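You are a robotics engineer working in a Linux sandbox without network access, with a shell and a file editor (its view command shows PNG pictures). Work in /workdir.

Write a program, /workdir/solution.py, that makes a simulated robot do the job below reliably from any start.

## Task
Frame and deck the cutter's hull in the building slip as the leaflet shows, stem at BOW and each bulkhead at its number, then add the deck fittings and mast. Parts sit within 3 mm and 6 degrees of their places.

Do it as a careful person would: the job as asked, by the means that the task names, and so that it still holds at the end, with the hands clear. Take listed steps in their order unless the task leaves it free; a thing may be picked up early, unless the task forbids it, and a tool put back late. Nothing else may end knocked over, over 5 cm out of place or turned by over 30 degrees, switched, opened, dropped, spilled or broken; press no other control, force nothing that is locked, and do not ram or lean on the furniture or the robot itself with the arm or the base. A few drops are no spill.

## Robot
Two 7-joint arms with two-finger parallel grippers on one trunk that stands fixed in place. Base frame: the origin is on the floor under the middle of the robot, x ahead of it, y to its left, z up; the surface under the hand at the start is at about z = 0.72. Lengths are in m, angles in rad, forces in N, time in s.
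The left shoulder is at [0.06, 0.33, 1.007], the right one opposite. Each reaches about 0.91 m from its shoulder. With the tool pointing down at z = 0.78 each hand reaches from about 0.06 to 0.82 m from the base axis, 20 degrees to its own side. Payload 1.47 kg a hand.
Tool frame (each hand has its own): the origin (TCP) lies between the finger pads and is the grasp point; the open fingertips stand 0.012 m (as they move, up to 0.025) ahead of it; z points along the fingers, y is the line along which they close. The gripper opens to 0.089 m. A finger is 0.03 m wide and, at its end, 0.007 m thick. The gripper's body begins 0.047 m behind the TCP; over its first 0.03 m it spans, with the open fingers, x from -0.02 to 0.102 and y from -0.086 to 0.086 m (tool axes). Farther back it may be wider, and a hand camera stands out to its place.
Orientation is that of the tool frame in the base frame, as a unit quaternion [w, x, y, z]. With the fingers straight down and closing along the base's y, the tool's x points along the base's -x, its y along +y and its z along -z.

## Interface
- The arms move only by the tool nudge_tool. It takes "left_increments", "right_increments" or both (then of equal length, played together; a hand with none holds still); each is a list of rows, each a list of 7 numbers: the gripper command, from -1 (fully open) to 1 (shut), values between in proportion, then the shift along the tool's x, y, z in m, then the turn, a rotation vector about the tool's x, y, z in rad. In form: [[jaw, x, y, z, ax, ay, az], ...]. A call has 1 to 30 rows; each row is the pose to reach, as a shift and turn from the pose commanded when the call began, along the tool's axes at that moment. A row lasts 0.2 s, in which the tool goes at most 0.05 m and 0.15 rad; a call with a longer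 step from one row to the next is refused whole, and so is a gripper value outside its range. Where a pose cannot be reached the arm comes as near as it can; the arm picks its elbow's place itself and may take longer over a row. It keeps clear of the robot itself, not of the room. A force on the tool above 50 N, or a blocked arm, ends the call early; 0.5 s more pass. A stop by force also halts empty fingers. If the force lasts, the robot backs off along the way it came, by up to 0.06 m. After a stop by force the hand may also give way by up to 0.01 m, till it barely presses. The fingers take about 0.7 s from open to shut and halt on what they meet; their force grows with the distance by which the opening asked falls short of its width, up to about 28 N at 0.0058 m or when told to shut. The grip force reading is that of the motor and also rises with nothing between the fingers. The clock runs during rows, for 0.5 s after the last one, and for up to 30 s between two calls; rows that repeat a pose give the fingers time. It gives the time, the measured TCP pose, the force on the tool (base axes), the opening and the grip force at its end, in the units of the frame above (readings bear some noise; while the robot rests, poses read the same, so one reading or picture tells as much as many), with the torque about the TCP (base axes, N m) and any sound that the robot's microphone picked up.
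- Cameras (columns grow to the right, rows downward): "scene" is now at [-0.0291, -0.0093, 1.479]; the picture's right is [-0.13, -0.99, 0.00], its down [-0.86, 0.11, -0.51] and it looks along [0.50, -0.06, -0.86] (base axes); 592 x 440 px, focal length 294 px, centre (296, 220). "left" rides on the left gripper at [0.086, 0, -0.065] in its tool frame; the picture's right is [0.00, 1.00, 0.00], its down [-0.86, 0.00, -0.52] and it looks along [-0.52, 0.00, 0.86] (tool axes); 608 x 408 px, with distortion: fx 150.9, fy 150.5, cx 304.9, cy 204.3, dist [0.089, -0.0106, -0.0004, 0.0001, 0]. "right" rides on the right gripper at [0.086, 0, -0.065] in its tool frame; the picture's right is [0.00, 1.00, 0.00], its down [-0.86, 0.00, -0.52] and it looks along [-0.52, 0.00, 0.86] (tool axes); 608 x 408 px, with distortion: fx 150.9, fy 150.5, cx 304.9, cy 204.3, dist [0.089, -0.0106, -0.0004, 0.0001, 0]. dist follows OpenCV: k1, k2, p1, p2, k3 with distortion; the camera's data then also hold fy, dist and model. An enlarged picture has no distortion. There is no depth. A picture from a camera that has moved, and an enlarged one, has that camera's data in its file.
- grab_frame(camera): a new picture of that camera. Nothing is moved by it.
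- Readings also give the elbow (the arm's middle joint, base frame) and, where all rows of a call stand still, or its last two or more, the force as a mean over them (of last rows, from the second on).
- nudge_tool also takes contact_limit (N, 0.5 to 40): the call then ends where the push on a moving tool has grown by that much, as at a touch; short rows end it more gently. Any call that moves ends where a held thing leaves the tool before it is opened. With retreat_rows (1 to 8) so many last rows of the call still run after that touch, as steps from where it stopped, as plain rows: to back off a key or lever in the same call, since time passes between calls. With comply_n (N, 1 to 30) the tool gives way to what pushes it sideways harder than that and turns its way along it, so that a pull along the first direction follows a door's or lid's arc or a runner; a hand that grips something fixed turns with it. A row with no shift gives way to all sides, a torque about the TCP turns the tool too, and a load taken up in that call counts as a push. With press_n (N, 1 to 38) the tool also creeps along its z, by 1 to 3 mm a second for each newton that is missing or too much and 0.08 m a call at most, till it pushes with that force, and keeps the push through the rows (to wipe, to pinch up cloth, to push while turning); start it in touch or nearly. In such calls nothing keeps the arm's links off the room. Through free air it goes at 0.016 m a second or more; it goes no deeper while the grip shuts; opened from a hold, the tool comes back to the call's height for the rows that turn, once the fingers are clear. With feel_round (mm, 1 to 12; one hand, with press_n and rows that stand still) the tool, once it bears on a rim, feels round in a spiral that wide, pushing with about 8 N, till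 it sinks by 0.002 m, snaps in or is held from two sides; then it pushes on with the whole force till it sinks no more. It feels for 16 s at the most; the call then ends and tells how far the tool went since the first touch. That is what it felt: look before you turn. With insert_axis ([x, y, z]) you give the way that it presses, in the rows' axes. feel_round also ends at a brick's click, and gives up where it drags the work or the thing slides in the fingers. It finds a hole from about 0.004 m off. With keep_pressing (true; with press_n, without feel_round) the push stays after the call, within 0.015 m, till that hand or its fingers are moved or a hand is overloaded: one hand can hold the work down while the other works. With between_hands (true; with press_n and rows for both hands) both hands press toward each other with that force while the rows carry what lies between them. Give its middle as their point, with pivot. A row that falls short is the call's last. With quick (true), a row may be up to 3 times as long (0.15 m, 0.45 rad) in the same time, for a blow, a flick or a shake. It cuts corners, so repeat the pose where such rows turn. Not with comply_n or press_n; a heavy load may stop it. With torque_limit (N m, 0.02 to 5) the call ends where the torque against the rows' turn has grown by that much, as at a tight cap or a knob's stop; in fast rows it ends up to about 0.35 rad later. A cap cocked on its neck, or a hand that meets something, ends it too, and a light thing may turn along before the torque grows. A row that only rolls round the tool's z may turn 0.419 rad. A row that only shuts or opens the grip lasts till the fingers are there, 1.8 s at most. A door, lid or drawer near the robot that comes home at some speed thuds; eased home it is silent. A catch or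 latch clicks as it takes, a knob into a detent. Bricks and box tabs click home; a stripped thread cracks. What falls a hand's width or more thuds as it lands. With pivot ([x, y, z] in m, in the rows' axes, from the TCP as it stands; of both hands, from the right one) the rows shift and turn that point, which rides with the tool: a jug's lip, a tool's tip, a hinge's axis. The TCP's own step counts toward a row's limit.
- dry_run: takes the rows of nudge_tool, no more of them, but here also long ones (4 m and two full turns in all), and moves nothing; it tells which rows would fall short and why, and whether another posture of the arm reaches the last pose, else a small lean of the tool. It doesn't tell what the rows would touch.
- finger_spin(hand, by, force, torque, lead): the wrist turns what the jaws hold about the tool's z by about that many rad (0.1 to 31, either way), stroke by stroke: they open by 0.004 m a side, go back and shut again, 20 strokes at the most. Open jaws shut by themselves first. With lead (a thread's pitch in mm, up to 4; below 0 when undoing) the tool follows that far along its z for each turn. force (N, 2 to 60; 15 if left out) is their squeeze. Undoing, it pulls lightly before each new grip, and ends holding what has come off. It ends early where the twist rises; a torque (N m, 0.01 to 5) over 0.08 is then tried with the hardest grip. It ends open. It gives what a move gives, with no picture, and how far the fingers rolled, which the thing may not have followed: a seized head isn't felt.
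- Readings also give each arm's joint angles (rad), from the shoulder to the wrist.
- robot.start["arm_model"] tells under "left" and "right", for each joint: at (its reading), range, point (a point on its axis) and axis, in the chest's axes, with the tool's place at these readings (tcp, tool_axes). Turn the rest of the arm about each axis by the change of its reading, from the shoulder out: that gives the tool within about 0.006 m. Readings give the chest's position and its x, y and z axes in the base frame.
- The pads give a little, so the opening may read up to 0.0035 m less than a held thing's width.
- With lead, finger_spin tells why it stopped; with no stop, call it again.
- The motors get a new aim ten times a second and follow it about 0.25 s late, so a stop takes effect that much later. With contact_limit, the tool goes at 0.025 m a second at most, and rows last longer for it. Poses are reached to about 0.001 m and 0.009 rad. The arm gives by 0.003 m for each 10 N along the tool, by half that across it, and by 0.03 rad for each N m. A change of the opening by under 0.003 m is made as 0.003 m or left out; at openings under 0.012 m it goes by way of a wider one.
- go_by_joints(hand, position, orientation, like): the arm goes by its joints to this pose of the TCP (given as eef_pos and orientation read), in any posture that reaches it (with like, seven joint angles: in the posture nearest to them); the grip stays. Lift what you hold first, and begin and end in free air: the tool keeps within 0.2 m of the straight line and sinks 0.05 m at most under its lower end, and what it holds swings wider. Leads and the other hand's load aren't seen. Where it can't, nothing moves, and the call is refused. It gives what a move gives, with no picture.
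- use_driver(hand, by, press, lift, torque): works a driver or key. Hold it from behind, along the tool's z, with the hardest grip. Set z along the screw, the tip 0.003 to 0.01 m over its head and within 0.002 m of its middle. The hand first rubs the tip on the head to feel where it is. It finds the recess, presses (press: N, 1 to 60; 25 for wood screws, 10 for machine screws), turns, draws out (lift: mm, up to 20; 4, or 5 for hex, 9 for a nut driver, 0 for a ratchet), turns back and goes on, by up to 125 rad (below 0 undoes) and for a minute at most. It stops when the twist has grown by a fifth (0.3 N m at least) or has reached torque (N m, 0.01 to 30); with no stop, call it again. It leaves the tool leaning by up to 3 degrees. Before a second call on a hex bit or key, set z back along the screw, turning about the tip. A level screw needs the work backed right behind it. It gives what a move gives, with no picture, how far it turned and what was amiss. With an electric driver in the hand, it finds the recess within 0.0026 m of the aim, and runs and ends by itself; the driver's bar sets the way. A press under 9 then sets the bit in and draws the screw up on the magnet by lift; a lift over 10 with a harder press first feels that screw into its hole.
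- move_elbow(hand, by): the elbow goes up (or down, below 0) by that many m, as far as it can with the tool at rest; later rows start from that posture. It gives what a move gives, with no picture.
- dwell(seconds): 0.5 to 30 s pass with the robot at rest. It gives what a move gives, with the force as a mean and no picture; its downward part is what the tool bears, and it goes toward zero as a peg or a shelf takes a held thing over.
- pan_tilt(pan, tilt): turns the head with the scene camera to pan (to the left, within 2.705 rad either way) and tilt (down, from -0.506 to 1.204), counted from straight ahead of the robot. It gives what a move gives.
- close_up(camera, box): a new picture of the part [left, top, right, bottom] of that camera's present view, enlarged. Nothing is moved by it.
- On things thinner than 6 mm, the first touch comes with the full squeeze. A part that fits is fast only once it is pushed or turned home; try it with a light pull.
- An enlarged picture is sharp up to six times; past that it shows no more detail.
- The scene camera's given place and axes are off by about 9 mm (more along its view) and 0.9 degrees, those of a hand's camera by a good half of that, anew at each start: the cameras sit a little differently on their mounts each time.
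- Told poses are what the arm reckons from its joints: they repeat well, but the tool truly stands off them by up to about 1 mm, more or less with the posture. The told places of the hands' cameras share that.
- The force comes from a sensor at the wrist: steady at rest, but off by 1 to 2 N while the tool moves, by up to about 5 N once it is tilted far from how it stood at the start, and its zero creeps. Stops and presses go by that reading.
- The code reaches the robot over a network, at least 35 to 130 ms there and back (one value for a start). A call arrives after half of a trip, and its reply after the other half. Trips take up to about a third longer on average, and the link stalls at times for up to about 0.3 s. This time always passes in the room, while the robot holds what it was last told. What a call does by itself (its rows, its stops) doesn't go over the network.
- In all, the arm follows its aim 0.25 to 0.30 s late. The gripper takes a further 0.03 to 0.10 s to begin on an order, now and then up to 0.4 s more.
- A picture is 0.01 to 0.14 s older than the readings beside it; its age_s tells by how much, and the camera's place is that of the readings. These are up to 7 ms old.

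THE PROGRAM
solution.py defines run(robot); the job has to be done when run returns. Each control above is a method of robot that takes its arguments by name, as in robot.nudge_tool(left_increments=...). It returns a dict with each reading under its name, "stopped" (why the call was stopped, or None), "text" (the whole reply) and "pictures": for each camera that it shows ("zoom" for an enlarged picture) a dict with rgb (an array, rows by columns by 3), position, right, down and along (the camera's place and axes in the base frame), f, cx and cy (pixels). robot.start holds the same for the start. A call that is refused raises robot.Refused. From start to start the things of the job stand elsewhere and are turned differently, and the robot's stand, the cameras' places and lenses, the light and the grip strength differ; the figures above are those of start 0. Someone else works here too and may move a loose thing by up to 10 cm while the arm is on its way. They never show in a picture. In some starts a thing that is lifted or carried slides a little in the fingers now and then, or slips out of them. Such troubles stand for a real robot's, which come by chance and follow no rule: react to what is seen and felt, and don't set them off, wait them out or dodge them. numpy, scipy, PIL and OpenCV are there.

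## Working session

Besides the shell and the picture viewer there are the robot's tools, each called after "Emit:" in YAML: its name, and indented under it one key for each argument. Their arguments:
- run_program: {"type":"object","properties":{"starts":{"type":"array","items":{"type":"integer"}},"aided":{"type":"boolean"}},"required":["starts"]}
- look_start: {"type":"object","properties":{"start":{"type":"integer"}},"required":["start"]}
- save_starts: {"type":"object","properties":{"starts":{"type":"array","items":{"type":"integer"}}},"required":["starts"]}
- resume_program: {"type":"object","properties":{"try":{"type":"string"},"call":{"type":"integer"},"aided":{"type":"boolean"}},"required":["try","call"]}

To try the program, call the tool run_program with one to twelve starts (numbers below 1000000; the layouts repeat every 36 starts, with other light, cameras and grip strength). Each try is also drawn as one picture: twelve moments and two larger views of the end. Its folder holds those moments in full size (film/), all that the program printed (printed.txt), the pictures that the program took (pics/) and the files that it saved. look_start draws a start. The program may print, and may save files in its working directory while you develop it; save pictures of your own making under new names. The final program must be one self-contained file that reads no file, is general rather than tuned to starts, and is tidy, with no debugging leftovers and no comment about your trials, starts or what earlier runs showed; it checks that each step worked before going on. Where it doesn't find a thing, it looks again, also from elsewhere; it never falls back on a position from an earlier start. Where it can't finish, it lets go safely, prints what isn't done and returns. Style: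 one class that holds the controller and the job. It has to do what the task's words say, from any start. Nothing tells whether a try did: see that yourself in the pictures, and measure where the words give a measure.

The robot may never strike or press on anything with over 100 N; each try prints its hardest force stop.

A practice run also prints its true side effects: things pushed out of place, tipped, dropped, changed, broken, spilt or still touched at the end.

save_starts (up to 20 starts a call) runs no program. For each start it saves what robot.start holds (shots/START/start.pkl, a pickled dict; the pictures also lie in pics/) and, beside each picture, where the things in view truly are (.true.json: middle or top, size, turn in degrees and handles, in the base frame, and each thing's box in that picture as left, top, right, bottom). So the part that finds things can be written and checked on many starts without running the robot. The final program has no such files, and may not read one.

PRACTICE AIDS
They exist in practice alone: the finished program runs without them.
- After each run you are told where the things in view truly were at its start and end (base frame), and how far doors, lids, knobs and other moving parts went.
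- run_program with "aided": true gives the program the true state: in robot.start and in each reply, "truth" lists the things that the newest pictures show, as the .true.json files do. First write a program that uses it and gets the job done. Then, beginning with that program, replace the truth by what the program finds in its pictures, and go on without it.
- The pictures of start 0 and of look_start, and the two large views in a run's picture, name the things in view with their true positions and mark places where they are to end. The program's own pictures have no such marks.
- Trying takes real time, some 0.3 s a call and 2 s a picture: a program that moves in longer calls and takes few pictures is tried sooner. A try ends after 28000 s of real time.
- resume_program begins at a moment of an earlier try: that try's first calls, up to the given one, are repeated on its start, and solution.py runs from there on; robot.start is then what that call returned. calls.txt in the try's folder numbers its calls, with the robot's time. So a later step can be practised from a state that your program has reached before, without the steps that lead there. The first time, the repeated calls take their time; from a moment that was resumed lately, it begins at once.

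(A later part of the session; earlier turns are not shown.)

```bash
cd /workdir && ls && wc -l src/*.py dev/*.py && cat mk.sh && cat src/a_*.py
```

```text
dev
mk.sh
mont.py
pics
runs
shots
solution.py
src
start0
tab.py
   190 src/a_geom.py
   424 src/b_kit.py
   215 src/c_vision.py
   252 src/c_with_scan.py
   211 src/d_arm.py
   196 src/e_job.py
    96 src/f_plan.py
   206 src/g_hand.py
    54 dev/base.py
    11 dev/crop.py
    21 dev/dbg.py
    52 dev/e1.py
    39 dev/e10.py
    32 dev/e2.py
    38 dev/e3.py
    14 dev/e4.py
    11 dev/e5.py
    20 dev/e6.py
    17 dev/e7.py
    24 dev/e8.py
     4 dev/e9.py
    10 dev/first.py
    21 dev/geo.py
    50 dev/gridcal.py
    54 dev/lib.py
     8 dev/lib2.py
   100 dev/log.py
    13 dev/mont.py
    26 dev/ortho.py
    23 dev/pnp.py
    18 dev/replay.py
    20 dev/shapes0.py
    19 dev/show.py
     1 dev/state.py
     7 dev/t1.py
    12 dev/t10.py
    15 dev/t11.py
    15 dev/t12.py
    20 dev/t13.py
     9 dev/t14.py
    10 dev/t15.py
     9 dev/t16.py
    13 dev/t17.py
     8 dev/t18.py
     8 dev/t19.py
    17 dev/t2.py
     8 dev/t20.py
    13 dev/t21.py
    12 dev/t22.py
    13 dev/t23.py
    19 dev/t24.py
    15 dev/t25.py
    18 dev/t26.py
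    13 dev/t3.py
    20 dev/t4.py
    31 dev/t5.py
    54 dev/t6.py
    18 dev/t7.py
    18 dev/t8.py
    18 dev/t9.py
  2903 total
#!/bin/bash
cd /workdir; cat src/[a-z]_*.py "$@" > solution.py; python3 -c "import ast;ast.parse(open('solution.py').read())"
from functools import cache
from itertools import islice, product
from types import SimpleNamespace

import cv2
import numpy as np
from scipy.optimize import least_squares
from scipy.spatial import KDTree
from scipy.spatial.transform import Rotation

MM = 0.001
DEG = np.pi / 180
UP = np.array([0.0, 0.0, 1.0])


# ---------------------------------------------------------------- poses

def pose(position=(0, 0, 0), rotation=None):
    T = np.eye(4)
    T[:3, 3] = position
    if rotation is not None:
        T[:3, :3] = rotation
    return T


def shift(x=0.0, y=0.0, z=0.0):
    return pose((x, y, z))


def turn(x=0.0, y=0.0, z=0.0):
    return pose(rotation=Rotation.from_rotvec([x, y, z]).as_matrix())


def from_vector(v):
    """The pose with shift v[:3] and rotation vector v[3:]."""
    return shift(*v[:3]) @ turn(*v[3:])


def to_vector(T):
    return np.r_[T[:3, 3], Rotation.from_matrix(T[:3, :3]).as_rotvec()]


def inv(T):
    return pose(-T[:3, :3].T @ T[:3, 3], T[:3, :3].T)


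def apply(T, points):
    return np.asarray(points) @ T[:3, :3].T + T[:3, 3]


def adjoint(T):
    """Carries a small shift and turn from the axes of a pose into the axes that it is given in."""
    R = T[:3, :3]
    return np.block([[R, np.cross(T[:3, 3], R.T).T], [np.zeros((3, 3)), R]])


def unit(v):
    return v / np.maximum(np.linalg.norm(v, axis=-1, keepdims=True), 1e-12)


def yaw_of(T):
    return np.arctan2(T[1, 0] - T[0, 1], T[0, 0] + T[1, 1])


def tilt_of(T):
    return np.arccos(np.clip(T[2, 2], -1, 1))


def gap(A, B):
    """Distance and angle between two poses."""
    v = to_vector(inv(A) @ B)
    return np.linalg.norm(v[:3]), np.linalg.norm(v[3:])


# ---------------------------------------------------------------- solid models (given in mm)

PLANES = {"x": (1, 2, 0), "y": (0, 2, 1), "z": (0, 1, 2)}
CELL = 0.25
COLOURS = [None, "white", "pane", "ply", "red", "yellow"]


def rectangle(u0, u1, v0, v1):
    return [(u0, v0), (u1, v0), (u1, v1), (u0, v1)]


def circle(u, v, radius, corners=20):
    angles = np.arange(corners) * 2 * np.pi / corners
    return list(zip(u + radius * np.cos(angles), v + radius * np.sin(angles)))


def mirrored(half):
    """A whole outline from the half of it on the positive side of its first coordinate."""
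    return list(half) + [(-u, v) for u, v in reversed(half) if u > 0]


def prism(axis, outline, low, high, colour=None, rim=None, holes=(), edges=("low", "high", "side"), flare=1.0):
    """An outline with holes, drawn out along an axis and wider by flare at the low end.
    Its sides have the colour rim, and only the edges named show as lines."""
    loops = []
    for k, loop in enumerate([outline, *holes]):
        loop = np.array(loop, float)
        area = np.sum(loop[:, 0] * np.roll(loop[:, 1], -1) - loop[:, 1] * np.roll(loop[:, 0], -1))
        loops.append(loop if (area > 0) == (k == 0) else loop[::-1])
    corner = np.r_[loops[0].min(0), low]
    far = np.r_[loops[0].max(0), high]
    mask = np.zeros(np.ceil((far - corner)[1::-1] / CELL).astype(int) + 1, np.uint8)
    cv2.fillPoly(mask, [np.round((loop - corner[:2]) / CELL).astype(np.int32) for loop in loops], 1)
    mask = cv2.erode(mask, np.ones((3, 3)), borderValue=0)
    return SimpleNamespace(axes=np.eye(3)[list(PLANES[axis])], loops=loops, corner=corner, far=far,
                           mask=mask, colour=colour, rim=rim or colour, edges=edges, flare=flare)


def box(x0, x1, y0, y1, z0, z1, colour=None, **more):
    return prism("z", rectangle(x0, x1, y0, y1), z0, z1, colour, **more)


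def prism_edges(solid):
    """Rows of: both ends, and the normal and breadth of the two faces that meet there."""
    rows = []
    low, high = solid.corner[2], solid.far[2]
    for loop in solid.loops:
        along = np.roll(loop, -1, 0) - loop
        length = np.linalg.norm(along, axis=1)
        normal = np.c_[unit(along)[:, ::-1] * (1, -1), np.zeros(len(loop))]
        for k, (a, b) in enumerate(zip(loop, loop + along)):
            foot = (*a * solid.flare, low)
            edges = {"low": [foot, (*b * solid.flare, low), -UP, normal[k], 50, high - low],
                     "high": [(*a, high), (*b, high), UP, normal[k], 50, high - low],
                     "side": [foot, (*a, high), normal[k - 1], normal[k], length[k - 1], length[k]]}
            rows += [edges[name] for name in solid.edges]
    return [np.r_[(np.array(row[:4]) @ solid.axes).ravel(), row[4:]] for row in rows]


def prism_skin(solid):
    """Points about a millimetre apart all over a prism, and the index of the colour of each."""
    low, high = solid.corner[2], solid.far[2]
    face = np.argwhere(solid.mask[2::4, 2::4])[:, ::-1] + 0.5 + solid.corner[:2]
    rim = np.vstack([np.linspace(a, b, int(np.linalg.norm(b - a)) + 2)
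                     for loop in solid.loops for a, b in zip(loop, np.roll(loop, -1, 0))])
    layers = [(face, low, solid.colour), (face, high, solid.colour)]
    layers += [(rim, level, solid.rim) for level in np.linspace(low + 0.6, high - 0.6, int(high - low) + 1)]
    return np.vstack([np.c_[np.c_[flat, np.full(len(flat), level)] @ solid.axes * MM,
                            np.full(len(flat), COLOURS.index(colour) - 1)] for flat, level, colour in layers])


def model(solids, marks=()):
    """A part made of prisms and of printed patches, each given as (corners, normal, colour)."""
    rows = [row for solid in solids for row in prism_edges(solid)]
    skin = np.vstack([prism_skin(solid) for solid in solids])
    for corners, normal, colour in marks:
        rows += [np.r_[a, b, normal, normal, 50, 50] for a, b in zip(corners, np.roll(corners, -1, 0))]
        within = np.abs(skin[:, :3] / MM - corners.mean(0)) < np.ptp(corners, axis=0) / 2 + (1, 3, 1.5)
        skin[within.all(1), 3] = COLOURS.index(colour) - 1
    rows = np.array(rows)
    length = np.linalg.norm(rows[:, 3:6] - rows[:, :3], axis=1)
    count = np.where(length < 0.6, 0, np.ceil(np.minimum(length / 1.5, 2.2 * np.sqrt(length)))).astype(int)
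    edge = np.repeat(np.arange(len(rows)), count)
    fraction = np.concatenate([(np.arange(n) + 0.75) / (n + 0.5) for n in count])
    start, end = rows[edge, :3], rows[edge, 3:6]
    normals = rows[edge, 6:12].reshape(-1, 2, 3)
    bend = np.sum(normals[:, 0] * normals[:, 1], 1)
    points = (start + (end - start) * fraction[:, None]) * MM
    corners = np.vstack([np.c_[s.loops[0], np.full(len(s.loops[0]), w)] @ s.axes
                         for s in solids for w in (s.corner[2], s.far[2])]) * MM
    return SimpleNamespace(solids=solids, marks=marks, points=points, tangents=unit(end - start),
                           normals=normals, breadths=rows[edge, 12:] * MM, corners=corners,
                           rounded=(bend > 0.85) & (bend < 0.99999), rows=rows, edge=edge, fraction=fraction,
                           skin=skin[:, :3], hues=skin[:, 3].astype(int), signatures=None)


def hidden(points, eye, bodies):
    """Which points lie in, or from the eye behind, one of the bodies, given as (model, pose)."""
    result = np.zeros(len(points), bool)
    steps = np.linspace(0.02, 0.98, 14)[:, None, None]
    for shape, T in bodies:
        local, local_eye = apply(inv(T), points) / MM, apply(inv(T), eye) / MM
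        for solid in shape.solids:
            start = local @ solid.axes.T
            ray = solid.axes @ local_eye - start
            ray[np.abs(ray) < 1e-9] = 1e-9
            inset = min(0.2, (solid.far[2] - solid.corner[2]) / 4)
            a, b = (solid.corner + inset - start) / ray, (solid.far - inset - start) / ray
            enter = np.maximum(np.minimum(a, b).max(1), 0)
            leave = np.minimum(np.maximum(a, b).min(1), 1)
            k = np.flatnonzero((enter < leave) & ~result)
            if len(k):
                t = enter[k, None] + steps * (leave - enter)[k, None]
                cell = np.round((start[k, :2] + t * ray[k, :2] - solid.corner[:2]) / CELL).astype(int)
                result[k] = solid.mask[cell[..., 1], cell[..., 0]].any(0)
    return result
```

```bash
cd /workdir && cat src/b_*.py
```

```text
# ---------------------------------------------------------------- the kit (mm; x to the bow, z up)

SLOTS = {number: 198.0 - 38 * number for number in range(1, 10)}
SECTIONS = {1: (62, 1.7), 2: (84, 2.03), 3: (100, 2.42), 4: (110, 2.89), 5: (114, 3.27),
            6: (106, 2.59), 7: (96, 2.08), 8: (88, 1.63), 9: (76, 1.38)}  # beam and fullness
TRANSOM_SLOT = -170.0
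SHEER = 70.0
DECK = 75.0
MAST_AT = 65.0
TABLE = 0.72
MAT = TABLE + 0.009
EASEL = np.array([(x, 185 + 105 * s, 290 * s - 25) for x in range(-200, 231, 6) for s in np.linspace(0, 1, 50)]) * MM


def slip_model():
    rail = [(2.75, 0), (17.9, 0), (17.9, 2), (7.05, 2), (7.05, 13.4), (4.25, 13.4), (2.75, 10.3)]
    solids = [box(-197, 213, -44.9, 44.9, -13.5, 0, "white"),
              prism("y", [(180.5, 0), (190, 0), (190, 9), (183, 9), (180.5, 5.8)], -7, 7),
              prism("y", [(-180.5, 0), (-188, 0), (-188, 13.2), (-183, 13.2), (-180.5, 10)], -7, 7)]
    for side in (1, -1):
        solids.append(prism("x", [(side * y, z) for y, z in rail], -175, 175))
        solids += [prism("z", circle(x, side * 13, 2.85, 12), 2, 3.4) for x in (-163, -49, 65, 141)]
    return model(solids)


def notch(middle, half, top, floor, chamfer):
    """The corners of a slot with a chamfered mouth, from its positive side to its negative one."""
    lip = top - np.sign(top - floor) * chamfer
    return [(middle + half + chamfer, top), (middle + half, lip), (middle + half, floor),
            (middle - half, floor), (middle - half, lip), (middle - half - chamfer, top)]


def keel_model():
    outline = [(-180, SHEER), (-180, 0), (180, 0), (180, 11), (190, 22.2), (202, 48.2), (206, 82), (197, 82),
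               (197, SHEER)]
    for x in [*SLOTS.values(), TRANSOM_SLOT]:
        outline += notch(x, 2.77, SHEER, 44, 1.2)
    step = rectangle(MAST_AT - 5.35, MAST_AT + 5.35, -5.35, 5.35)
    return model([prism("y", outline, -2.5, 2.5, "ply", "red"),
                  box(MAST_AT - 9, MAST_AT + 9, -9, 9, 36.2, SHEER, "red", holes=[step]),
                  *[prism("z", circle(x, 0, 2), SHEER, 78, edges=()) for x in (-158, -44, -19, 180)]])


def frame_model(beam, fullness, colour="ply", notched=True):
    """A bulkhead or the transom. Its origin is the middle of its top edge."""
    depths = np.array([54, 52, 49, 45, 40, 34, 27, 19, 10, 0])
    side = 8 + (beam / 2 - 8) * (1 - (depths / 54) ** fullness) ** 0.85
    half = [(0, -26), (2.85, -26), (2.85, -52.8), (4.05, -54), *zip(side, -depths)]
    half += notch(20, 3.3, 0, -10.1, 1) if notched else []
    return model([prism("x", mirrored(half), -2.5, 2.5, colour, "red")])


def deck_model(stations, holes, openings):
    """A deck from its half breadths, round holes and openings. Its origin is on the middle of its top."""
    middle = (stations[0][0] + stations[-1][0]) / 2
    outline = [(x - middle, y) for y, x in mirrored([(y, x) for x, y in stations])]
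    loops = [circle(x - middle, 0, radius, 16) for x, radius in holes]
    loops += [rectangle(x - middle - a, x - middle + a, -b, b) for x, a, b in openings]
    return model([prism("z", outline, -5, 0, "ply", "red", holes=loops)])


def aft_deck_model():
    return deck_model([(-173, 33), (-144, 38), (-106, 44), (-68, 48.3), (-30.3, 53)], [(-158, 2.25), (-44, 2.25)],
                      [(-120, 14.15, 13.15), (-72, 17.15, 16.15)])


def fore_deck_model():
    return deck_model([(-29.7, 53), (8, 57), (46, 55), (84, 50), (122, 42), (160, 31), (180, 19.2), (194.2, 6)],
                      [(-19, 2.25), (180, 2.25), (MAST_AT, 5.4)], [(14, 22.15, 19.15), (132, 8.15, 20.15)])


def block(half_length, half_breadth, low, high, colour=None):
    return box(-half_length, half_length, -half_breadth, half_breadth, low, high, colour)


def plug(half_length, half_breadth):
    """The chamfered foot of a fitting."""
    outline = rectangle(-half_length, half_length, -half_breadth, half_breadth)
    return [prism("z", outline, -3.7, 0, "ply"),
            prism("z", outline, -4.7, -3.7, "ply", flare=1 - 1 / np.array([half_length, half_breadth]))]


def windlass_model():
    return model([*plug(8, 20), block(10.9, 22.9, 0, 2.9, "red"),
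                  box(-4.9, 4.9, 17, 22.9, 2.9, 21.8, "red"), box(-4.9, 4.9, -22.9, -17, 2.9, 21.8, "red"),
                  prism("y", circle(0, 13, 6, 8), -17, 17, "red", edges=())])


def grating_model():
    holes = [np.c_[rectangle(x - 1.4, x + 1.4, y - 1.4, y + 1.4), np.full(4, 11.2)]
             for x in range(-18, 19, 6) for y in range(-15, 16, 6)]
    return model([*plug(22, 19), block(24.8, 21.8, 0, 9.6), block(23, 20, 9.6, 11.2, "yellow")],
                 [(corners, UP, "yellow") for corners in holes])


def companion_model():
    return model([*plug(17, 16), block(19.8, 18.75, 0, 17.2, "red"), block(20.85, 19.85, 17.2, 19.2, "red")])


def skylight_model():
    panes = [np.array(rectangle(x - 4.1, x + 4.1, side * 3, side * 13.4)) for x in (-10, 0, 10) for side in (1, -1)]
    return model([*plug(14, 13), prism("x", mirrored([(0, 17.15), (16, 11.05), (16, 0)]), -17, 17, "white")],
                 [(np.c_[pane, 17.2 - 0.381 * np.abs(pane[:, 1])],
                   unit(np.array([0, 0.381 * np.sign(pane[0, 1]), 1])), "pane") for pane in panes])


def stringer_model():
    return model([block(165, 3, -10, 0, "red")])


def mast_model():
    return model([prism("z", circle(0, 0, 5.03), 0, 88, "yellow", edges=["side"]),
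                  prism("z", circle(0, 0, 4.12), 88, 136.3, "yellow", edges=["side"], flare=1.22),
                  prism("z", circle(0, 0, 4.12), 136.3, 157.5)])


# ---------------------------------------------------------------- the robot's build

SHOULDERS = {"left": np.array([0.06, 0.33, 1.007]), "right": np.array([0.06, -0.33, 1.007])}
OTHER = {"left": "right", "right": "left"}
OPEN = 0.0887
CEILING = 1.06
SIDE_STIFFNESS = 6000
MOUNT = pose((0.086, 0, -0.065), Rotation.from_matrix([[0, -0.8564, -0.5163], [1, 0, 0],
                                                       [0, -0.5163, 0.8564]]).as_matrix())


def fingertip(opening):
    """How far the fingertips stand ahead of the TCP: they swing on 55 mm links."""
    return np.sqrt(0.055 ** 2 - (0.0355 - (OPEN - opening) / 2) ** 2) - 0.030


@cache
def hand_boxes(opening):
    """A hand as boxes in its tool frame, each a low and a high corner: a finger from its tip on,
    the body, the wrist, the camera, and the other finger."""
    inner, tip = opening / 2 / MM, fingertip(opening) / MM
    finger = np.array([((-half, inner, tip - end), (half, inner + thickness, tip - start))
                       for half, thickness, start, end in ((15.5, 7, 0, 42), (9, 14, 10, 25), (9, 20, 25, 40),
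                                                           (15, 30, 40, 57), (15, 53, 57, 100))])
    trunk = [((-27, -53, -80), (27, 53, -45)), ((-58, -55, -270), (45, 55, -80)), ((35, -16, -125), (109, 16, -62))]
    return np.r_[finger, trunk, np.sort(finger * (1, -1, 1), axis=1)] * MM


@cache
def hand_points(opening, count=5):
    steps = np.array(list(product(np.linspace(0, 1, count), repeat=3)))
    return np.vstack([low + steps * (high - low) for low, high in hand_boxes(opening)])


def hand_model(opening):
    """What of a hand may hide something from a camera."""
    boxes = np.delete(hand_boxes(opening + 0.002), 7, 0) / MM + np.array([[-1], [1]]) * (1.5, 0.9, 1.5)
    return SimpleNamespace(solids=[box(*corners.T.ravel()) for corners in boxes])


def pointing_down(position, azimuth):
    """The tool pose with the fingers straight down and the hand's camera toward an azimuth."""
    return pose(position) @ turn(z=azimuth) @ turn(x=np.pi)


def azimuth_of(T):
    return np.arctan2(T[1, 0] + T[0, 1], T[0, 0] - T[1, 1])


def wrap(angle):
    return (angle + np.pi) % (2 * np.pi) - np.pi


def heading(hand, position):
    return np.arctan2(*(position - SHOULDERS[hand])[1::-1])


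def wrist_angles(hand, T):
    """About how far the last three joints are from straight at a tool pose, with the elbow up."""
    forearm = unit(apply(T, (0, 0, -0.247)) - SHOULDERS[hand] - 0.3 * UP)
    x, y, z = forearm @ T[:3, :3]
    sideways = forearm[0] * T[1, 2] - forearm[1] * T[0, 2]
    return np.arctan2(sideways, z * forearm[2] - T[2, 2]), np.arctan2(np.hypot(x, y), z), np.arctan2(y, x)


def wrist_turn(hand, T):
    return wrist_angles(hand, T)[2]


def stretch(hand, T):
    """The distance from shoulder to wrist at a tool pose."""
    shoulder = apply(inv(T), SHOULDERS[hand])
    return np.hypot(np.hypot(*shoulder[:2]) - 0.076, shoulder[2] + 0.247)


def ease(hand, T):
    """The room (m) that an arm has left to its limits at a tool pose; below 0 it cannot get there."""
    span = stretch(hand, T)
    roll, bend, twist = np.abs(wrist_angles(hand, T))
    return min(0.645 - span, span - 0.11, 0.15 * min(2.3 - roll, bend - 0.15, 2.2 - bend, 2.85 - twist))


def strain(hand, T, rise=0.0):
    """What it costs an arm to hold its tool at a pose and up to a height over it."""
    lean = np.pi - tilt_of(T)
    slack = min(ease(hand, T), ease(hand, raised(T, rise)))
    if slack < 0:
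        return np.inf
    return lean + 2 * lean ** 2 + 50 * max(0, 0.04 - slack) + 0.1 * abs(wrist_turn(hand, T))


def within_reach(hand, T):
    """A tool pose, shifted toward or away from the shoulder as far as the arm needs."""
    outward = unit((T[:3, 3] - SHOULDERS[hand]) * (1, 1, 0))
    for _ in range(60):
        span = stretch(hand, T)
        if 0.17 < span < 0.625:
            break
        T = pose(0.01 * np.sign(0.4 - span) * outward) @ T
    return T


def parking(hand):
    return pointing_down((0.36, 1.4 * SHOULDERS[hand][1], 1.03), 0)


def raised(T, height):
    return shift(z=height) @ T


def backed_off(T, distance):
    """A tool pose moved upward in the plane of its pads."""
    return pose(distance * unit(UP - T[2, 1] * T[:3, 1])) @ T


def withdrawn(T, distance):
    return T @ shift(z=-distance)


def lowest_of_hand(T, opening):
    return np.min(hand_points(opening, 2) @ T[2, :3]) + T[2, 3]


def room(T, opening, points, most=0.02):
    """How far the nearest of some points is from a hand, up to a most."""
    points = apply(inv(T), points[points @ T[:3, 2] < T[:3, 3] @ T[:3, 2] + fingertip(opening) + most])
    points[:, 1] = np.abs(points[:, 1])
    x, y, z = points[np.maximum(np.abs(points[:, 0]), points[:, 1]) < 0.11 + most].T
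    return min(np.max([low[0] - x, x - high[0], low[1] - y, y - high[1], low[2] - z, z - high[2]], 0).min(initial=most)
               for low, high in hand_boxes(opening)[:8])


def roomy(T, cloud):
    """The nearest pose over a tool pose at which the fingers can open and shut freely."""
    while min(room(T, opening, cloud) for opening in (0, OPEN / 2, OPEN)) < 0.012:
        T = raised(T, 0.01)
    return T


def line(hand, start, goal, step=0.04, twist=0.13):
    """Tool poses along a straight line; the wrist turns the way round that its range allows."""
    tilts = [unit(np.cross(T[:3, 2], UP)) * (np.pi - tilt_of(T)) for T in (start, goal)]
    turns = [wrist_turn(hand, T) for T in (start, goal)]
    if gap(start, goal)[1] < 0.3:
        turns[1] = turns[0] + wrap(turns[1] - turns[0])
    path, done, stride = [start], 0.0, 1 / (gap(start, goal)[0] // step + 1)
    while done < 0.99999:
        for s in np.minimum(done + stride * 0.85 ** np.arange(60), 1):
            T = pose((start + s * (goal - start))[:3, 3]) @ turn(*tilts[0] + s * (tilts[1] - tilts[0])) @ turn(x=np.pi)
            T = T @ turn(z=wrist_turn(hand, T) - turns[0] - s * (turns[1] - turns[0]))
            if gap(path[-1], T)[1] <= twist:
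                break
        path, done = path + [T], s
    return path[1:]


# ---------------------------------------------------------------- the parts and how to hold them

def holds(centre, azimuth, width, gape, depths, leans=(0,), sides=(0,), cost=0.0, edgewise=False):
    """Ways to hold a part at a point (mm), with the hand's camera toward an azimuth (degrees) or opposite;
    edgewise, they are turned so that the fingers close along its z. The fingers come wider
    than the part by gape, and their tips go past the point by one of the depths."""
    base = pose(np.multiply(centre, MM)) @ turn(x=edgewise * np.pi / 2)
    return [SimpleNamespace(pose=base @ pointing_down((0, 0, 0), (azimuth + flip) * DEG) @ turn(y=lean * DEG)
                            @ shift(x=side * MM, z=depth * MM - fingertip(width * MM)),
                            width=width * MM, opening=(width + gape) * MM, cost=cost + 0.4 * rank + 0.1 * abs(side),
                            family=(*centre, azimuth))
            for flip in (0, 180) for lean in leans for rank, depth in enumerate(depths) for side in sides]


def go_together(one, other):
    """Whether two hands can have a part by two holds at once."""
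    return one.pose[:3, 2] @ other.pose[:3, 2] < 0.55 and all(
        room(a.pose, a.opening, apply(b.pose, hand_points(b.opening)), 0.003) > 0.0025
        for a, b in ((one, other), (other, one)))


def new_part(name, shape, place, base, ways, rest, entry=0, caught=0, lift=30, twins=2, kind=None):
    """A part of the kit (mm). It goes to a place in the hull, on a base part. Rest is its height over the mat as it
    comes, and lift how far to raise it from there. It goes in from entry above its place, and cannot miss any
    more from caught above it. It looks alike in so many twins about its z."""
    return SimpleNamespace(name=name, kind=kind or name, shape=shape, place=pose(np.multiply(place, MM)), base=base,
                           holds=[way for way in ways if room(way.pose, way.opening, shape.skin[::7], 0.001) > 0.0005],
                           rest=rest * MM, entry=entry * MM, caught=caught * MM, lift=lift * MM,
                           twins=[turn(z=2 * np.pi * k / twins) for k in range(twins)],
                           pose=None, sure=False, done=False, racked=kind != "fitting", haunts=[], setbacks=[])


def keel_part(slip):
    ways = [way for x in (10, -35, 110) for way in holds((x, 0, 58), 0, 5, 20, (16,), (0, -15, 15), cost=abs(x) / 50)]
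    ways += [way for x in (27, -87, 103)
             for way in holds((x, 0, 35), 0, SHEER, 10, (6, 1.5), (0, 180), cost=abs(x) / 50, edgewise=True)]
    return new_part("keel", keel_model(), (0, 0, 0), slip, ways, rest=0, entry=20, caught=6, lift=40, twins=1)


def frame_parts(keel):
    ways = holds((0, 0, -27), 0, 54, 9, (6, 1.5, 0.3), (90, -90), (0, -6, 6), edgewise=True)
    for side in (1, -1):
        ways += holds((0, side * 26, -8), 90, 5, 11, (12, 6), (0, -15, 15, -30, 30, -45, 45, -90, 90))
        ways += holds((0, side * 31, -8), 90, 5, 11, (12,), (0, -15, 15, -30, 30), cost=1.0)
        ways += holds((0, side * 14, -36), 90, 5, 11, (10,), range(90, 271, 30), cost=1.0)
    frames = [(f"bulkhead {number}", frame_model(*SECTIONS[number]), x) for number, x in SLOTS.items()]
    frames.append(("transom", frame_model(66, 1.15, "red", notched=False), TRANSOM_SLOT))
    return [new_part(name, shape, (x, 0, SHEER), keel, ways, rest=54, entry=60, caught=20, lift=60, kind="frame")
            for name, shape, x in frames]


def stringer_parts(keel):
    ways = []
    for x in 29.3 + 38 * np.arange(-4, 3):
        ways += holds((x, 0, -3), 0, 6, 7, (3, 1.5), cost=abs(x) / 100)
        ways += holds((x, 0, -5), 0, 10, 9, (2, 0.8), (0, 180), cost=abs(x) / 100, edgewise=True)
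    return [new_part(name, stringer_model(), (-2.3, y, SHEER), keel, ways, rest=18, entry=15, caught=7, kind="stringer")
            for name, y in (("port stringer", 20), ("starboard stringer", -20))]


def deck_parts(keel):
    """Decks are held by the strip between an opening and the edge."""
    decks = []
    for name, shape, x, strip, y, width, gape in (("aft deck", aft_deck_model(), -101.65, 29.65, 32.9, 33.5, 7),
                                                  ("fore deck", fore_deck_model(), 82.25, -68.25, 38.1, 37.85, 8)):
        ways = [way for side in (1, -1) for way in holds((strip, side * y, -2), 0, width, gape, (2,))]
        ways += holds((0, 0, -2.5), 0, 5, 14, (-26,), (0, 180), cost=1.0, edgewise=True)
        decks.append(new_part(name, shape, (x, 0, DECK), keel, ways, rest=17, entry=14, caught=3, twins=1, kind="deck"))
    return decks


def fitting_parts(aft, fore):
    """Fittings are held by their sides or their ends, at one height from above and at another from below."""
    fittings = []
    for name, shape, x, deck, heights, breadth, length in (
            ("windlass", windlass_model(), 132, fore, (12, 8), 45.8, 21.8),
            ("grating", grating_model(), 14, fore, (11, 0), 43.6, 49.6),
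            ("skylight", skylight_model(), -120, aft, (11, 1), 32, 34),
            ("companion", companion_model(), -72, aft, (15, 6), 39.7, 41.7)):
        ways = []
        for height, leans in zip(heights, (range(-90, 91, 15), range(105, 256, 15))):
            ways += holds((0, 0, height), 0, breadth, 14, (8, 5, 2), leans, (0, -8, 8))
            if name == "windlass":
                leans = [lean for lean in leans if abs(lean) >= 60]
            ways += holds((0, 0, height), 90, length, 14, (8, 5, 2), leans, (0, -8, 8), cost=0.3)
        if name == "windlass":
            ways += holds((0, 0, 12), 90, 13, 14, (8, 5), (0, -15, 15), cost=2.0)
        fittings.append(new_part(name, shape, (x, 0, DECK), deck, ways, rest=4.7, entry=10, caught=2.5, kind="fitting"))
    return fittings


def mast_part(fore):
    ways = [way for azimuth in range(0, 180, 45)
            for way in holds((0, 0, 147), azimuth, 8.2, 16, (9,), (0, -15, 15, -30, 30))]
    for height, width in ((75, 10), (105, 9.7), (45, 10)):
        ways += holds((0, 0, height), 0, width, 14, (6, 2.8), (90, -90, 60, -60), cost=1.0 + abs(height - 75) / 50)
    return new_part("mast", mast_model(), (MAST_AT, 0, 40), fore, ways, rest=1.5, entry=42, caught=20, lift=35, twins=8)


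def leaflet(slip):
    """The parts, in the steps in which they are to be fitted."""
    keel = keel_part(slip)
    frames, decks = frame_parts(keel), deck_parts(keel)
    return [[keel], frames[:-1], frames[-1:], stringer_parts(keel), decks, fitting_parts(*decks), [mast_part(decks[1])]]


def attitudes(part):
    """The likeliest ways in which a part rests at first, each with the height of its origin over the mat."""
    ways = [(np.eye(4), part.rest)]
    if part.kind == "fitting":
        for attitude in (turn(x=20 * DEG), turn(y=100 * DEG), turn(x=90 * DEG)):
            ways.append((attitude, -apply(attitude, part.shape.corners)[:, 2].min() - 0.006))
    return ways


def rolled(part, angle):
    """A turn of a part about its length."""
    middle = part.shape.corners[:, 2].min() / 2
    return shift(z=middle) @ turn(x=angle) @ shift(z=-middle)


def look_alikes(part):
    """Turns of a part after which it looks nearly, but not quite, the same."""
    return [np.eye(4)] + {"fitting": [turn(z=np.pi / 2)], "stringer": [rolled(part, np.pi / 2)],
                          "keel": [turn(z=np.pi)], "deck": [turn(z=np.pi)]}.get(part.kind, [])


def nearest_twin(part, T, like):
    """Of the poses in which a part looks the same, the one nearest to another. A leaning mast has its y level."""
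    if part.kind == "mast" and tilt_of(T) > 0.2:
        return pose(T[:3, 3]) @ turn(z=np.arctan2(T[1, 2], T[0, 2])) @ turn(y=tilt_of(T))
    if part.kind in ("stringer", "deck") and T[2, 2] < 0:
        T = T @ rolled(part, np.pi)
    return min((T @ twin for twin in part.twins), key=lambda other: gap(other, like)[1])


def cheapest(costs, limit=30):
    """The indices of the costs under a limit, from the least on."""
    return [tuple(k) for k in np.argwhere(costs < limit)[np.argsort(costs[costs < limit], kind="stable")]]


def dithers():
    """Small steps to all sides, in widening rings."""
    ring = np.array([(0, -1, 0), (0, 1, 0), (1, 0, 0), (-1, 0, 0), (1, -1, 0), (-1, 1, 0), (1, 1, 0), (-1, -1, 0)])
    return iter(np.r_[0.0008 * ring, 0.0016 * ring[:4]])


def sag(load):
    """How far an end of a held part may hang lower than it was last seen."""
    return 0.005 + 0.2 * np.abs(apply(load.held, load.part.shape.corners)[:, 0]).max()
```

```bash
cd /workdir && cat src/c_vision.py
```

```text
# ---------------------------------------------------------------- fitting models to pictures

def project(view, points):
    """Pixels and depths of points of the base frame."""
    local = apply(inv(view.camera), points)
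    depth = np.maximum(local[..., 2], 1e-4)
    return view.f * local[..., :2] / depth[..., None] + view.centre, depth


def in_picture(view, pixels, margin):
    size = np.array(view.image.shape[1::-1])
    return np.all((pixels >= margin) & (pixels <= size - 1 - margin), axis=-1)


def visible_edges(view, shape, T, others, most=700):
    """Indices of the edge points of a model that show as a clean line in a view."""
    eye = view.camera[:3, 3]
    points = apply(T, shape.points)
    pixels, depth = project(view, points)
    sight = unit(apply(inv(T), eye) - shape.points)
    facing = np.einsum("nkd,nd->nk", shape.normals, sight)
    breadth = facing * shape.breadths * (view.f / depth)[:, None]
    front = breadth > 0.7
    sliver = (front & (breadth < 3.0)).any(1)
    outline = (facing[:, 0] > 0) != (facing[:, 1] > 0)
    lengthwise = np.abs(np.sum(shape.tangents * sight, 1)) > 0.96
    keep = np.where(shape.rounded, outline, front.any(1) & ~sliver) & ~lengthwise
    index = np.flatnonzero(keep & in_picture(view, pixels, 4) & (depth > 0.02))
    index = index[~hidden(points[index], eye, [(shape, T), *others, *view.fingers])]
    if len(index) > most:
        index = index[np.linspace(0, len(index) - 1, most).astype(int)]
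    return index


def edge_profiles(view, shape, T, index, reach):
    """For edge points: the edge strength across each, out to reach (m), and how many
    pixels the point goes across for each unit of a small shift and turn of the model."""
    local = shape.points[index]
    points = apply(T, local)
    pixels, depth = project(view, points)
    along = unit(project(view, points + 1e-4 * shape.tangents[index] @ T[:3, :3].T)[0] - pixels)
    across = along[:, ::-1] * (1, -1)
    slope = np.c_[across * view.f, -np.sum(across * (pixels - view.centre), 1)] / depth[:, None]
    slope = slope @ view.camera[:3, :3].T @ T[:3, :3]
    radius = int(np.clip(reach * view.f / np.median(depth), 4, 70))
    offsets = np.arange(-radius - 1, radius + 2)[None, :, None]
    colours = 0
    for slide in (-1.5, 0, 1.5):
        grid = ((pixels + slide * along)[:, None] + offsets * across[:, None]).astype(np.float32)
        colours = colours + cv2.remap(view.image, grid, None, cv2.INTER_LINEAR,
                                      borderMode=cv2.BORDER_REPLICATE) / 3
    strength = np.linalg.norm(colours[:, 2:] - colours[:, :-2], axis=2) / 2
    return strength, np.c_[slope, np.cross(local, slope)], radius


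def edge_peaks(strength, radius, keep=6):
    """Places (pixels from the middle) and weights of the strongest edges in each profile."""
    before, middle, after = strength[:, :-2], strength[:, 1:-1], strength[:, 2:]
    height = np.where((middle >= before) & (middle > after), middle, 0)
    fine = 0.5 * (before - after) / np.minimum(before - 2 * middle + after, -1e-9)
    order = np.argsort(-height, axis=1)[:, :keep]
    place = order + 1 - radius + np.clip(np.take_along_axis(fine, order, 1), -0.5, 0.5)
    return place, edge_weight(np.take_along_axis(height, order, 1))


def edge_weight(strength):
    return strength ** 2 / (strength ** 2 + 0.022 ** 2)


def sway(shape, spread):
    """How far a model's corners go at most with each column of a spread."""
    moves = spread[:3].T[:, None] + np.cross(spread[3:].T[:, None], shape.corners)
    return np.linalg.norm(moves, axis=2).max(1)


def importance(slopes):
    """Weights of edge points, more for the few that tell what the many others leave open."""
    leverage = np.sum(slopes @ np.linalg.inv(slopes.T @ slopes + 30 * np.eye(6)) * slopes, 1)
    weights = np.minimum((leverage / (leverage.mean() + 1e-9) + 1e-9) ** 0.75, 6)
    return weights / weights.sum()


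def search(views, shape, T, spread, others):
    """A few different poses near T, within about 2.5 times the spread, whose edges lie well on the pictures'."""
    reach = 2.5 * np.linalg.norm(sway(shape, spread))
    tables = []
    for view in views:
        index = visible_edges(view, shape, T, others, 500 // len(views) + 100)
        if len(index) > 5:
            strength, slope, radius = edge_profiles(view, shape, T, index, reach)
            weight = edge_weight(strength).astype(np.float32)
            tables.append((weight - cv2.blur(weight, (21, 1)), slope @ spread, radius))
    if not tables:
        return [T]
    slopes = np.vstack([table[1] for table in tables])
    counts = importance(slopes)
    metric = (slopes.T * counts) @ slopes
    counts = np.split(counts, np.cumsum([len(table[1]) for table in tables])[:-1])
    random = np.random.default_rng(0)
    trials = np.r_[np.zeros((1, 6)), random.normal(size=(3000, 6)) * random.uniform(0.3, 1.6, (3000, 1))]
    for blur, keep in ((2.5, 30), (1.8, 20), (1.2, 10), (0.8, 3)):
        score = -0.002 * np.sum(trials ** 2, 1)
        for (weight, slope, radius), count in zip(tables, counts):
            soft = cv2.GaussianBlur(weight, (0, 0), blur, sigmaY=0.01) * np.sqrt(blur)
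            column = np.clip(np.round(trials @ slope.T + radius), 0, 2 * radius).astype(int)
            score = score + soft[np.arange(len(soft)), column] @ count
        trials, leaders = trials[np.argsort(-score)], []
        while len(trials) and len(leaders) < keep:
            leaders.append(trials[0])
            apart = trials - trials[0]
            trials = trials[np.sum(apart @ metric * apart, 1) > 2.0]
        jitter = random.normal(size=(1200, 6)) * blur / 7 * random.random((1200, 1))
        trials = np.r_[leaders, np.resize(leaders, (1200, 6)) + jitter]
    return [T @ from_vector(spread @ leader) for leader in leaders]


def refine(views, shape, T, guess, spread, others):
    """Draw a model's edges onto the nearest edges of the pictures. Gives the pose, its covariance,
    and the share of the model's edge points that lie on an edge, in all views and in the worst."""
    prior = np.linalg.inv(spread @ spread.T)
    for widths in ((2.2, 1.8, 1.5), (1.8, 1.4, 1.1), (1.1, 0.9, 0.7, 0.7)):
        places, weights, slopes = [], [], []
        for view in views:
            index = visible_edges(view, shape, T, others)
            if len(index) > 5:
                strength, slope, radius = edge_profiles(view, shape, T, index, 0)
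                place, weight = edge_peaks(strength, radius)
                places.append(place), weights.append(weight), slopes.append(slope)
        if not places:
            return SimpleNamespace(pose=guess, covariance=spread @ spread.T, share=0.0, worst=0.0, count=0)
        place, weight, slope = map(np.concatenate, (places, weights, slopes))
        step, strayed = np.zeros(6), to_vector(inv(guess) @ T)
        for width in widths:
            miss = place - (slope @ step)[:, None]
            claim = weight * np.exp(-0.5 * (miss / width) ** 2)
            claim /= claim.sum(1, keepdims=True) + 0.25
            trust = min(1.0, 60 / len(slope)) / (0.6 * width) ** 2
            information = trust * (slope.T * claim.sum(1)) @ slope + prior
            pull = trust * slope.T @ np.sum(claim * miss, 1) - prior @ (strayed + step)
            step = step + np.linalg.solve(information, pull)
        T = T @ from_vector(step)
    miss = place - (slope @ step)[:, None]
    hits = np.max(weight * (np.abs(miss) < 1.0), 1)
    each = np.split(hits, np.cumsum([len(rows) for rows in slopes])[:-1])
    worst = min((np.mean(rows) for rows in each if len(rows) > 30), default=np.mean(hits))
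    return SimpleNamespace(pose=T, covariance=np.linalg.inv(information), share=hits @ importance(slope @ spread),
                           worst=worst, count=len(hits))


def shrunk(view, factor):
    image = cv2.resize(view.image, None, fx=1 / factor, fy=1 / factor, interpolation=cv2.INTER_AREA)
    return SimpleNamespace(**{**vars(view), "image": cv2.GaussianBlur(image, (0, 0), 0.5), "f": view.f / factor,
                              "centre": (view.centre + 0.5) / factor - 0.5})


def fit(views, shape, guess, doubt, others=(), pivot=np.eye(4)):
    """Fit a model's edges to pictures, in smaller copies first if the guess is loose. The doubt
    tells how far off it may be, as shifts (mm) and turns (degrees) of a pivot on the model."""
    spread = adjoint(pivot) * np.multiply(doubt, [MM] * 3 + [DEG] * 3)
    scale = max(view.f / np.linalg.norm(view.camera[:3, 3] - guess[:3, 3]) for view in views)
    factor = min(4, int(scale * sway(shape, spread).max() / 3))
    if factor > 1:
        small, starts = [shrunk(view, factor) for view in views], []
        for T in search(small, shape, guess, spread, others):
            rough = refine(small, shape, T, guess, spread, others)
            wider = np.linalg.inv(4 * rough.covariance) + np.linalg.inv(spread @ spread.T)
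            starts += search(views, shape, rough.pose, np.linalg.cholesky(np.linalg.inv(wider)), others)[:1]
    else:
        starts = search(views, shape, guess, spread, others)
    return best([refine(views, shape, T, guess, spread, others) for T in starts])


def loosely(shape, distance):
    """The doubt of a pose that may be off by a distance (mm) at any end of a model."""
    return np.r_[[distance] * 3, np.minimum(distance * MM / sway(shape, np.eye(6))[3:] / DEG, 1.5 * distance)]


def merit(found):
    """The share of a fit, which counts for less where little of the model shows."""
    return found.share * min(1.0, found.count / 160)


def best(fits, key=lambda found: found.share):
    return max(fits, key=key)


def make_view(picture, correction):
    axes = np.array([picture["right"], picture["down"], picture["along"]]).T
    told = pose(picture["position"], Rotation.from_matrix(axes).as_matrix())
    image = cv2.GaussianBlur(np.log(picture["rgb"].astype(np.float32) + 25), (0, 0), 0.7)
    return SimpleNamespace(image=image, rgb=picture["rgb"], told=told, camera=told @ correction, f=picture["f"],
                           centre=np.array([picture["cx"], picture["cy"]]) - 0.5, masked=[])


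def solve_mount(views, fits):
    """How a hand's camera sits off its told place, from fits of one thing that rests level in
    its views. Gives that correction, the thing's pose and the worst miss in standard deviations."""
    seen = [inv(view.camera) @ found.pose for view, found in zip(views, fits)]
    scales = []
    for view, found in zip(views, fits):
        wobble = adjoint(inv(found.pose) @ view.tool) * ([0.0004] * 3 + [0.001] * 3)
        scales.append(np.linalg.inv(np.linalg.cholesky(9 * found.covariance + wobble @ wobble.T)))

    def thing(x):
        return pose(fits[0].pose[:3, 3] + x[6:9]) @ turn(z=yaw_of(fits[0].pose) + x[9])

    def misses(x):
        return np.array([scale @ to_vector(inv(thing(x)) @ view.told @ from_vector(x[:6]) @ T)
                         for view, T, scale in zip(views, seen, scales)])

    x = least_squares(lambda x: np.r_[misses(x).ravel(), x[:3] / 0.008, x[3:6] / 0.008], np.zeros(10),
                      loss="soft_l1", x_scale=0.001).x
    return from_vector(x[:6]), thing(x), np.abs(misses(x)).max()
```

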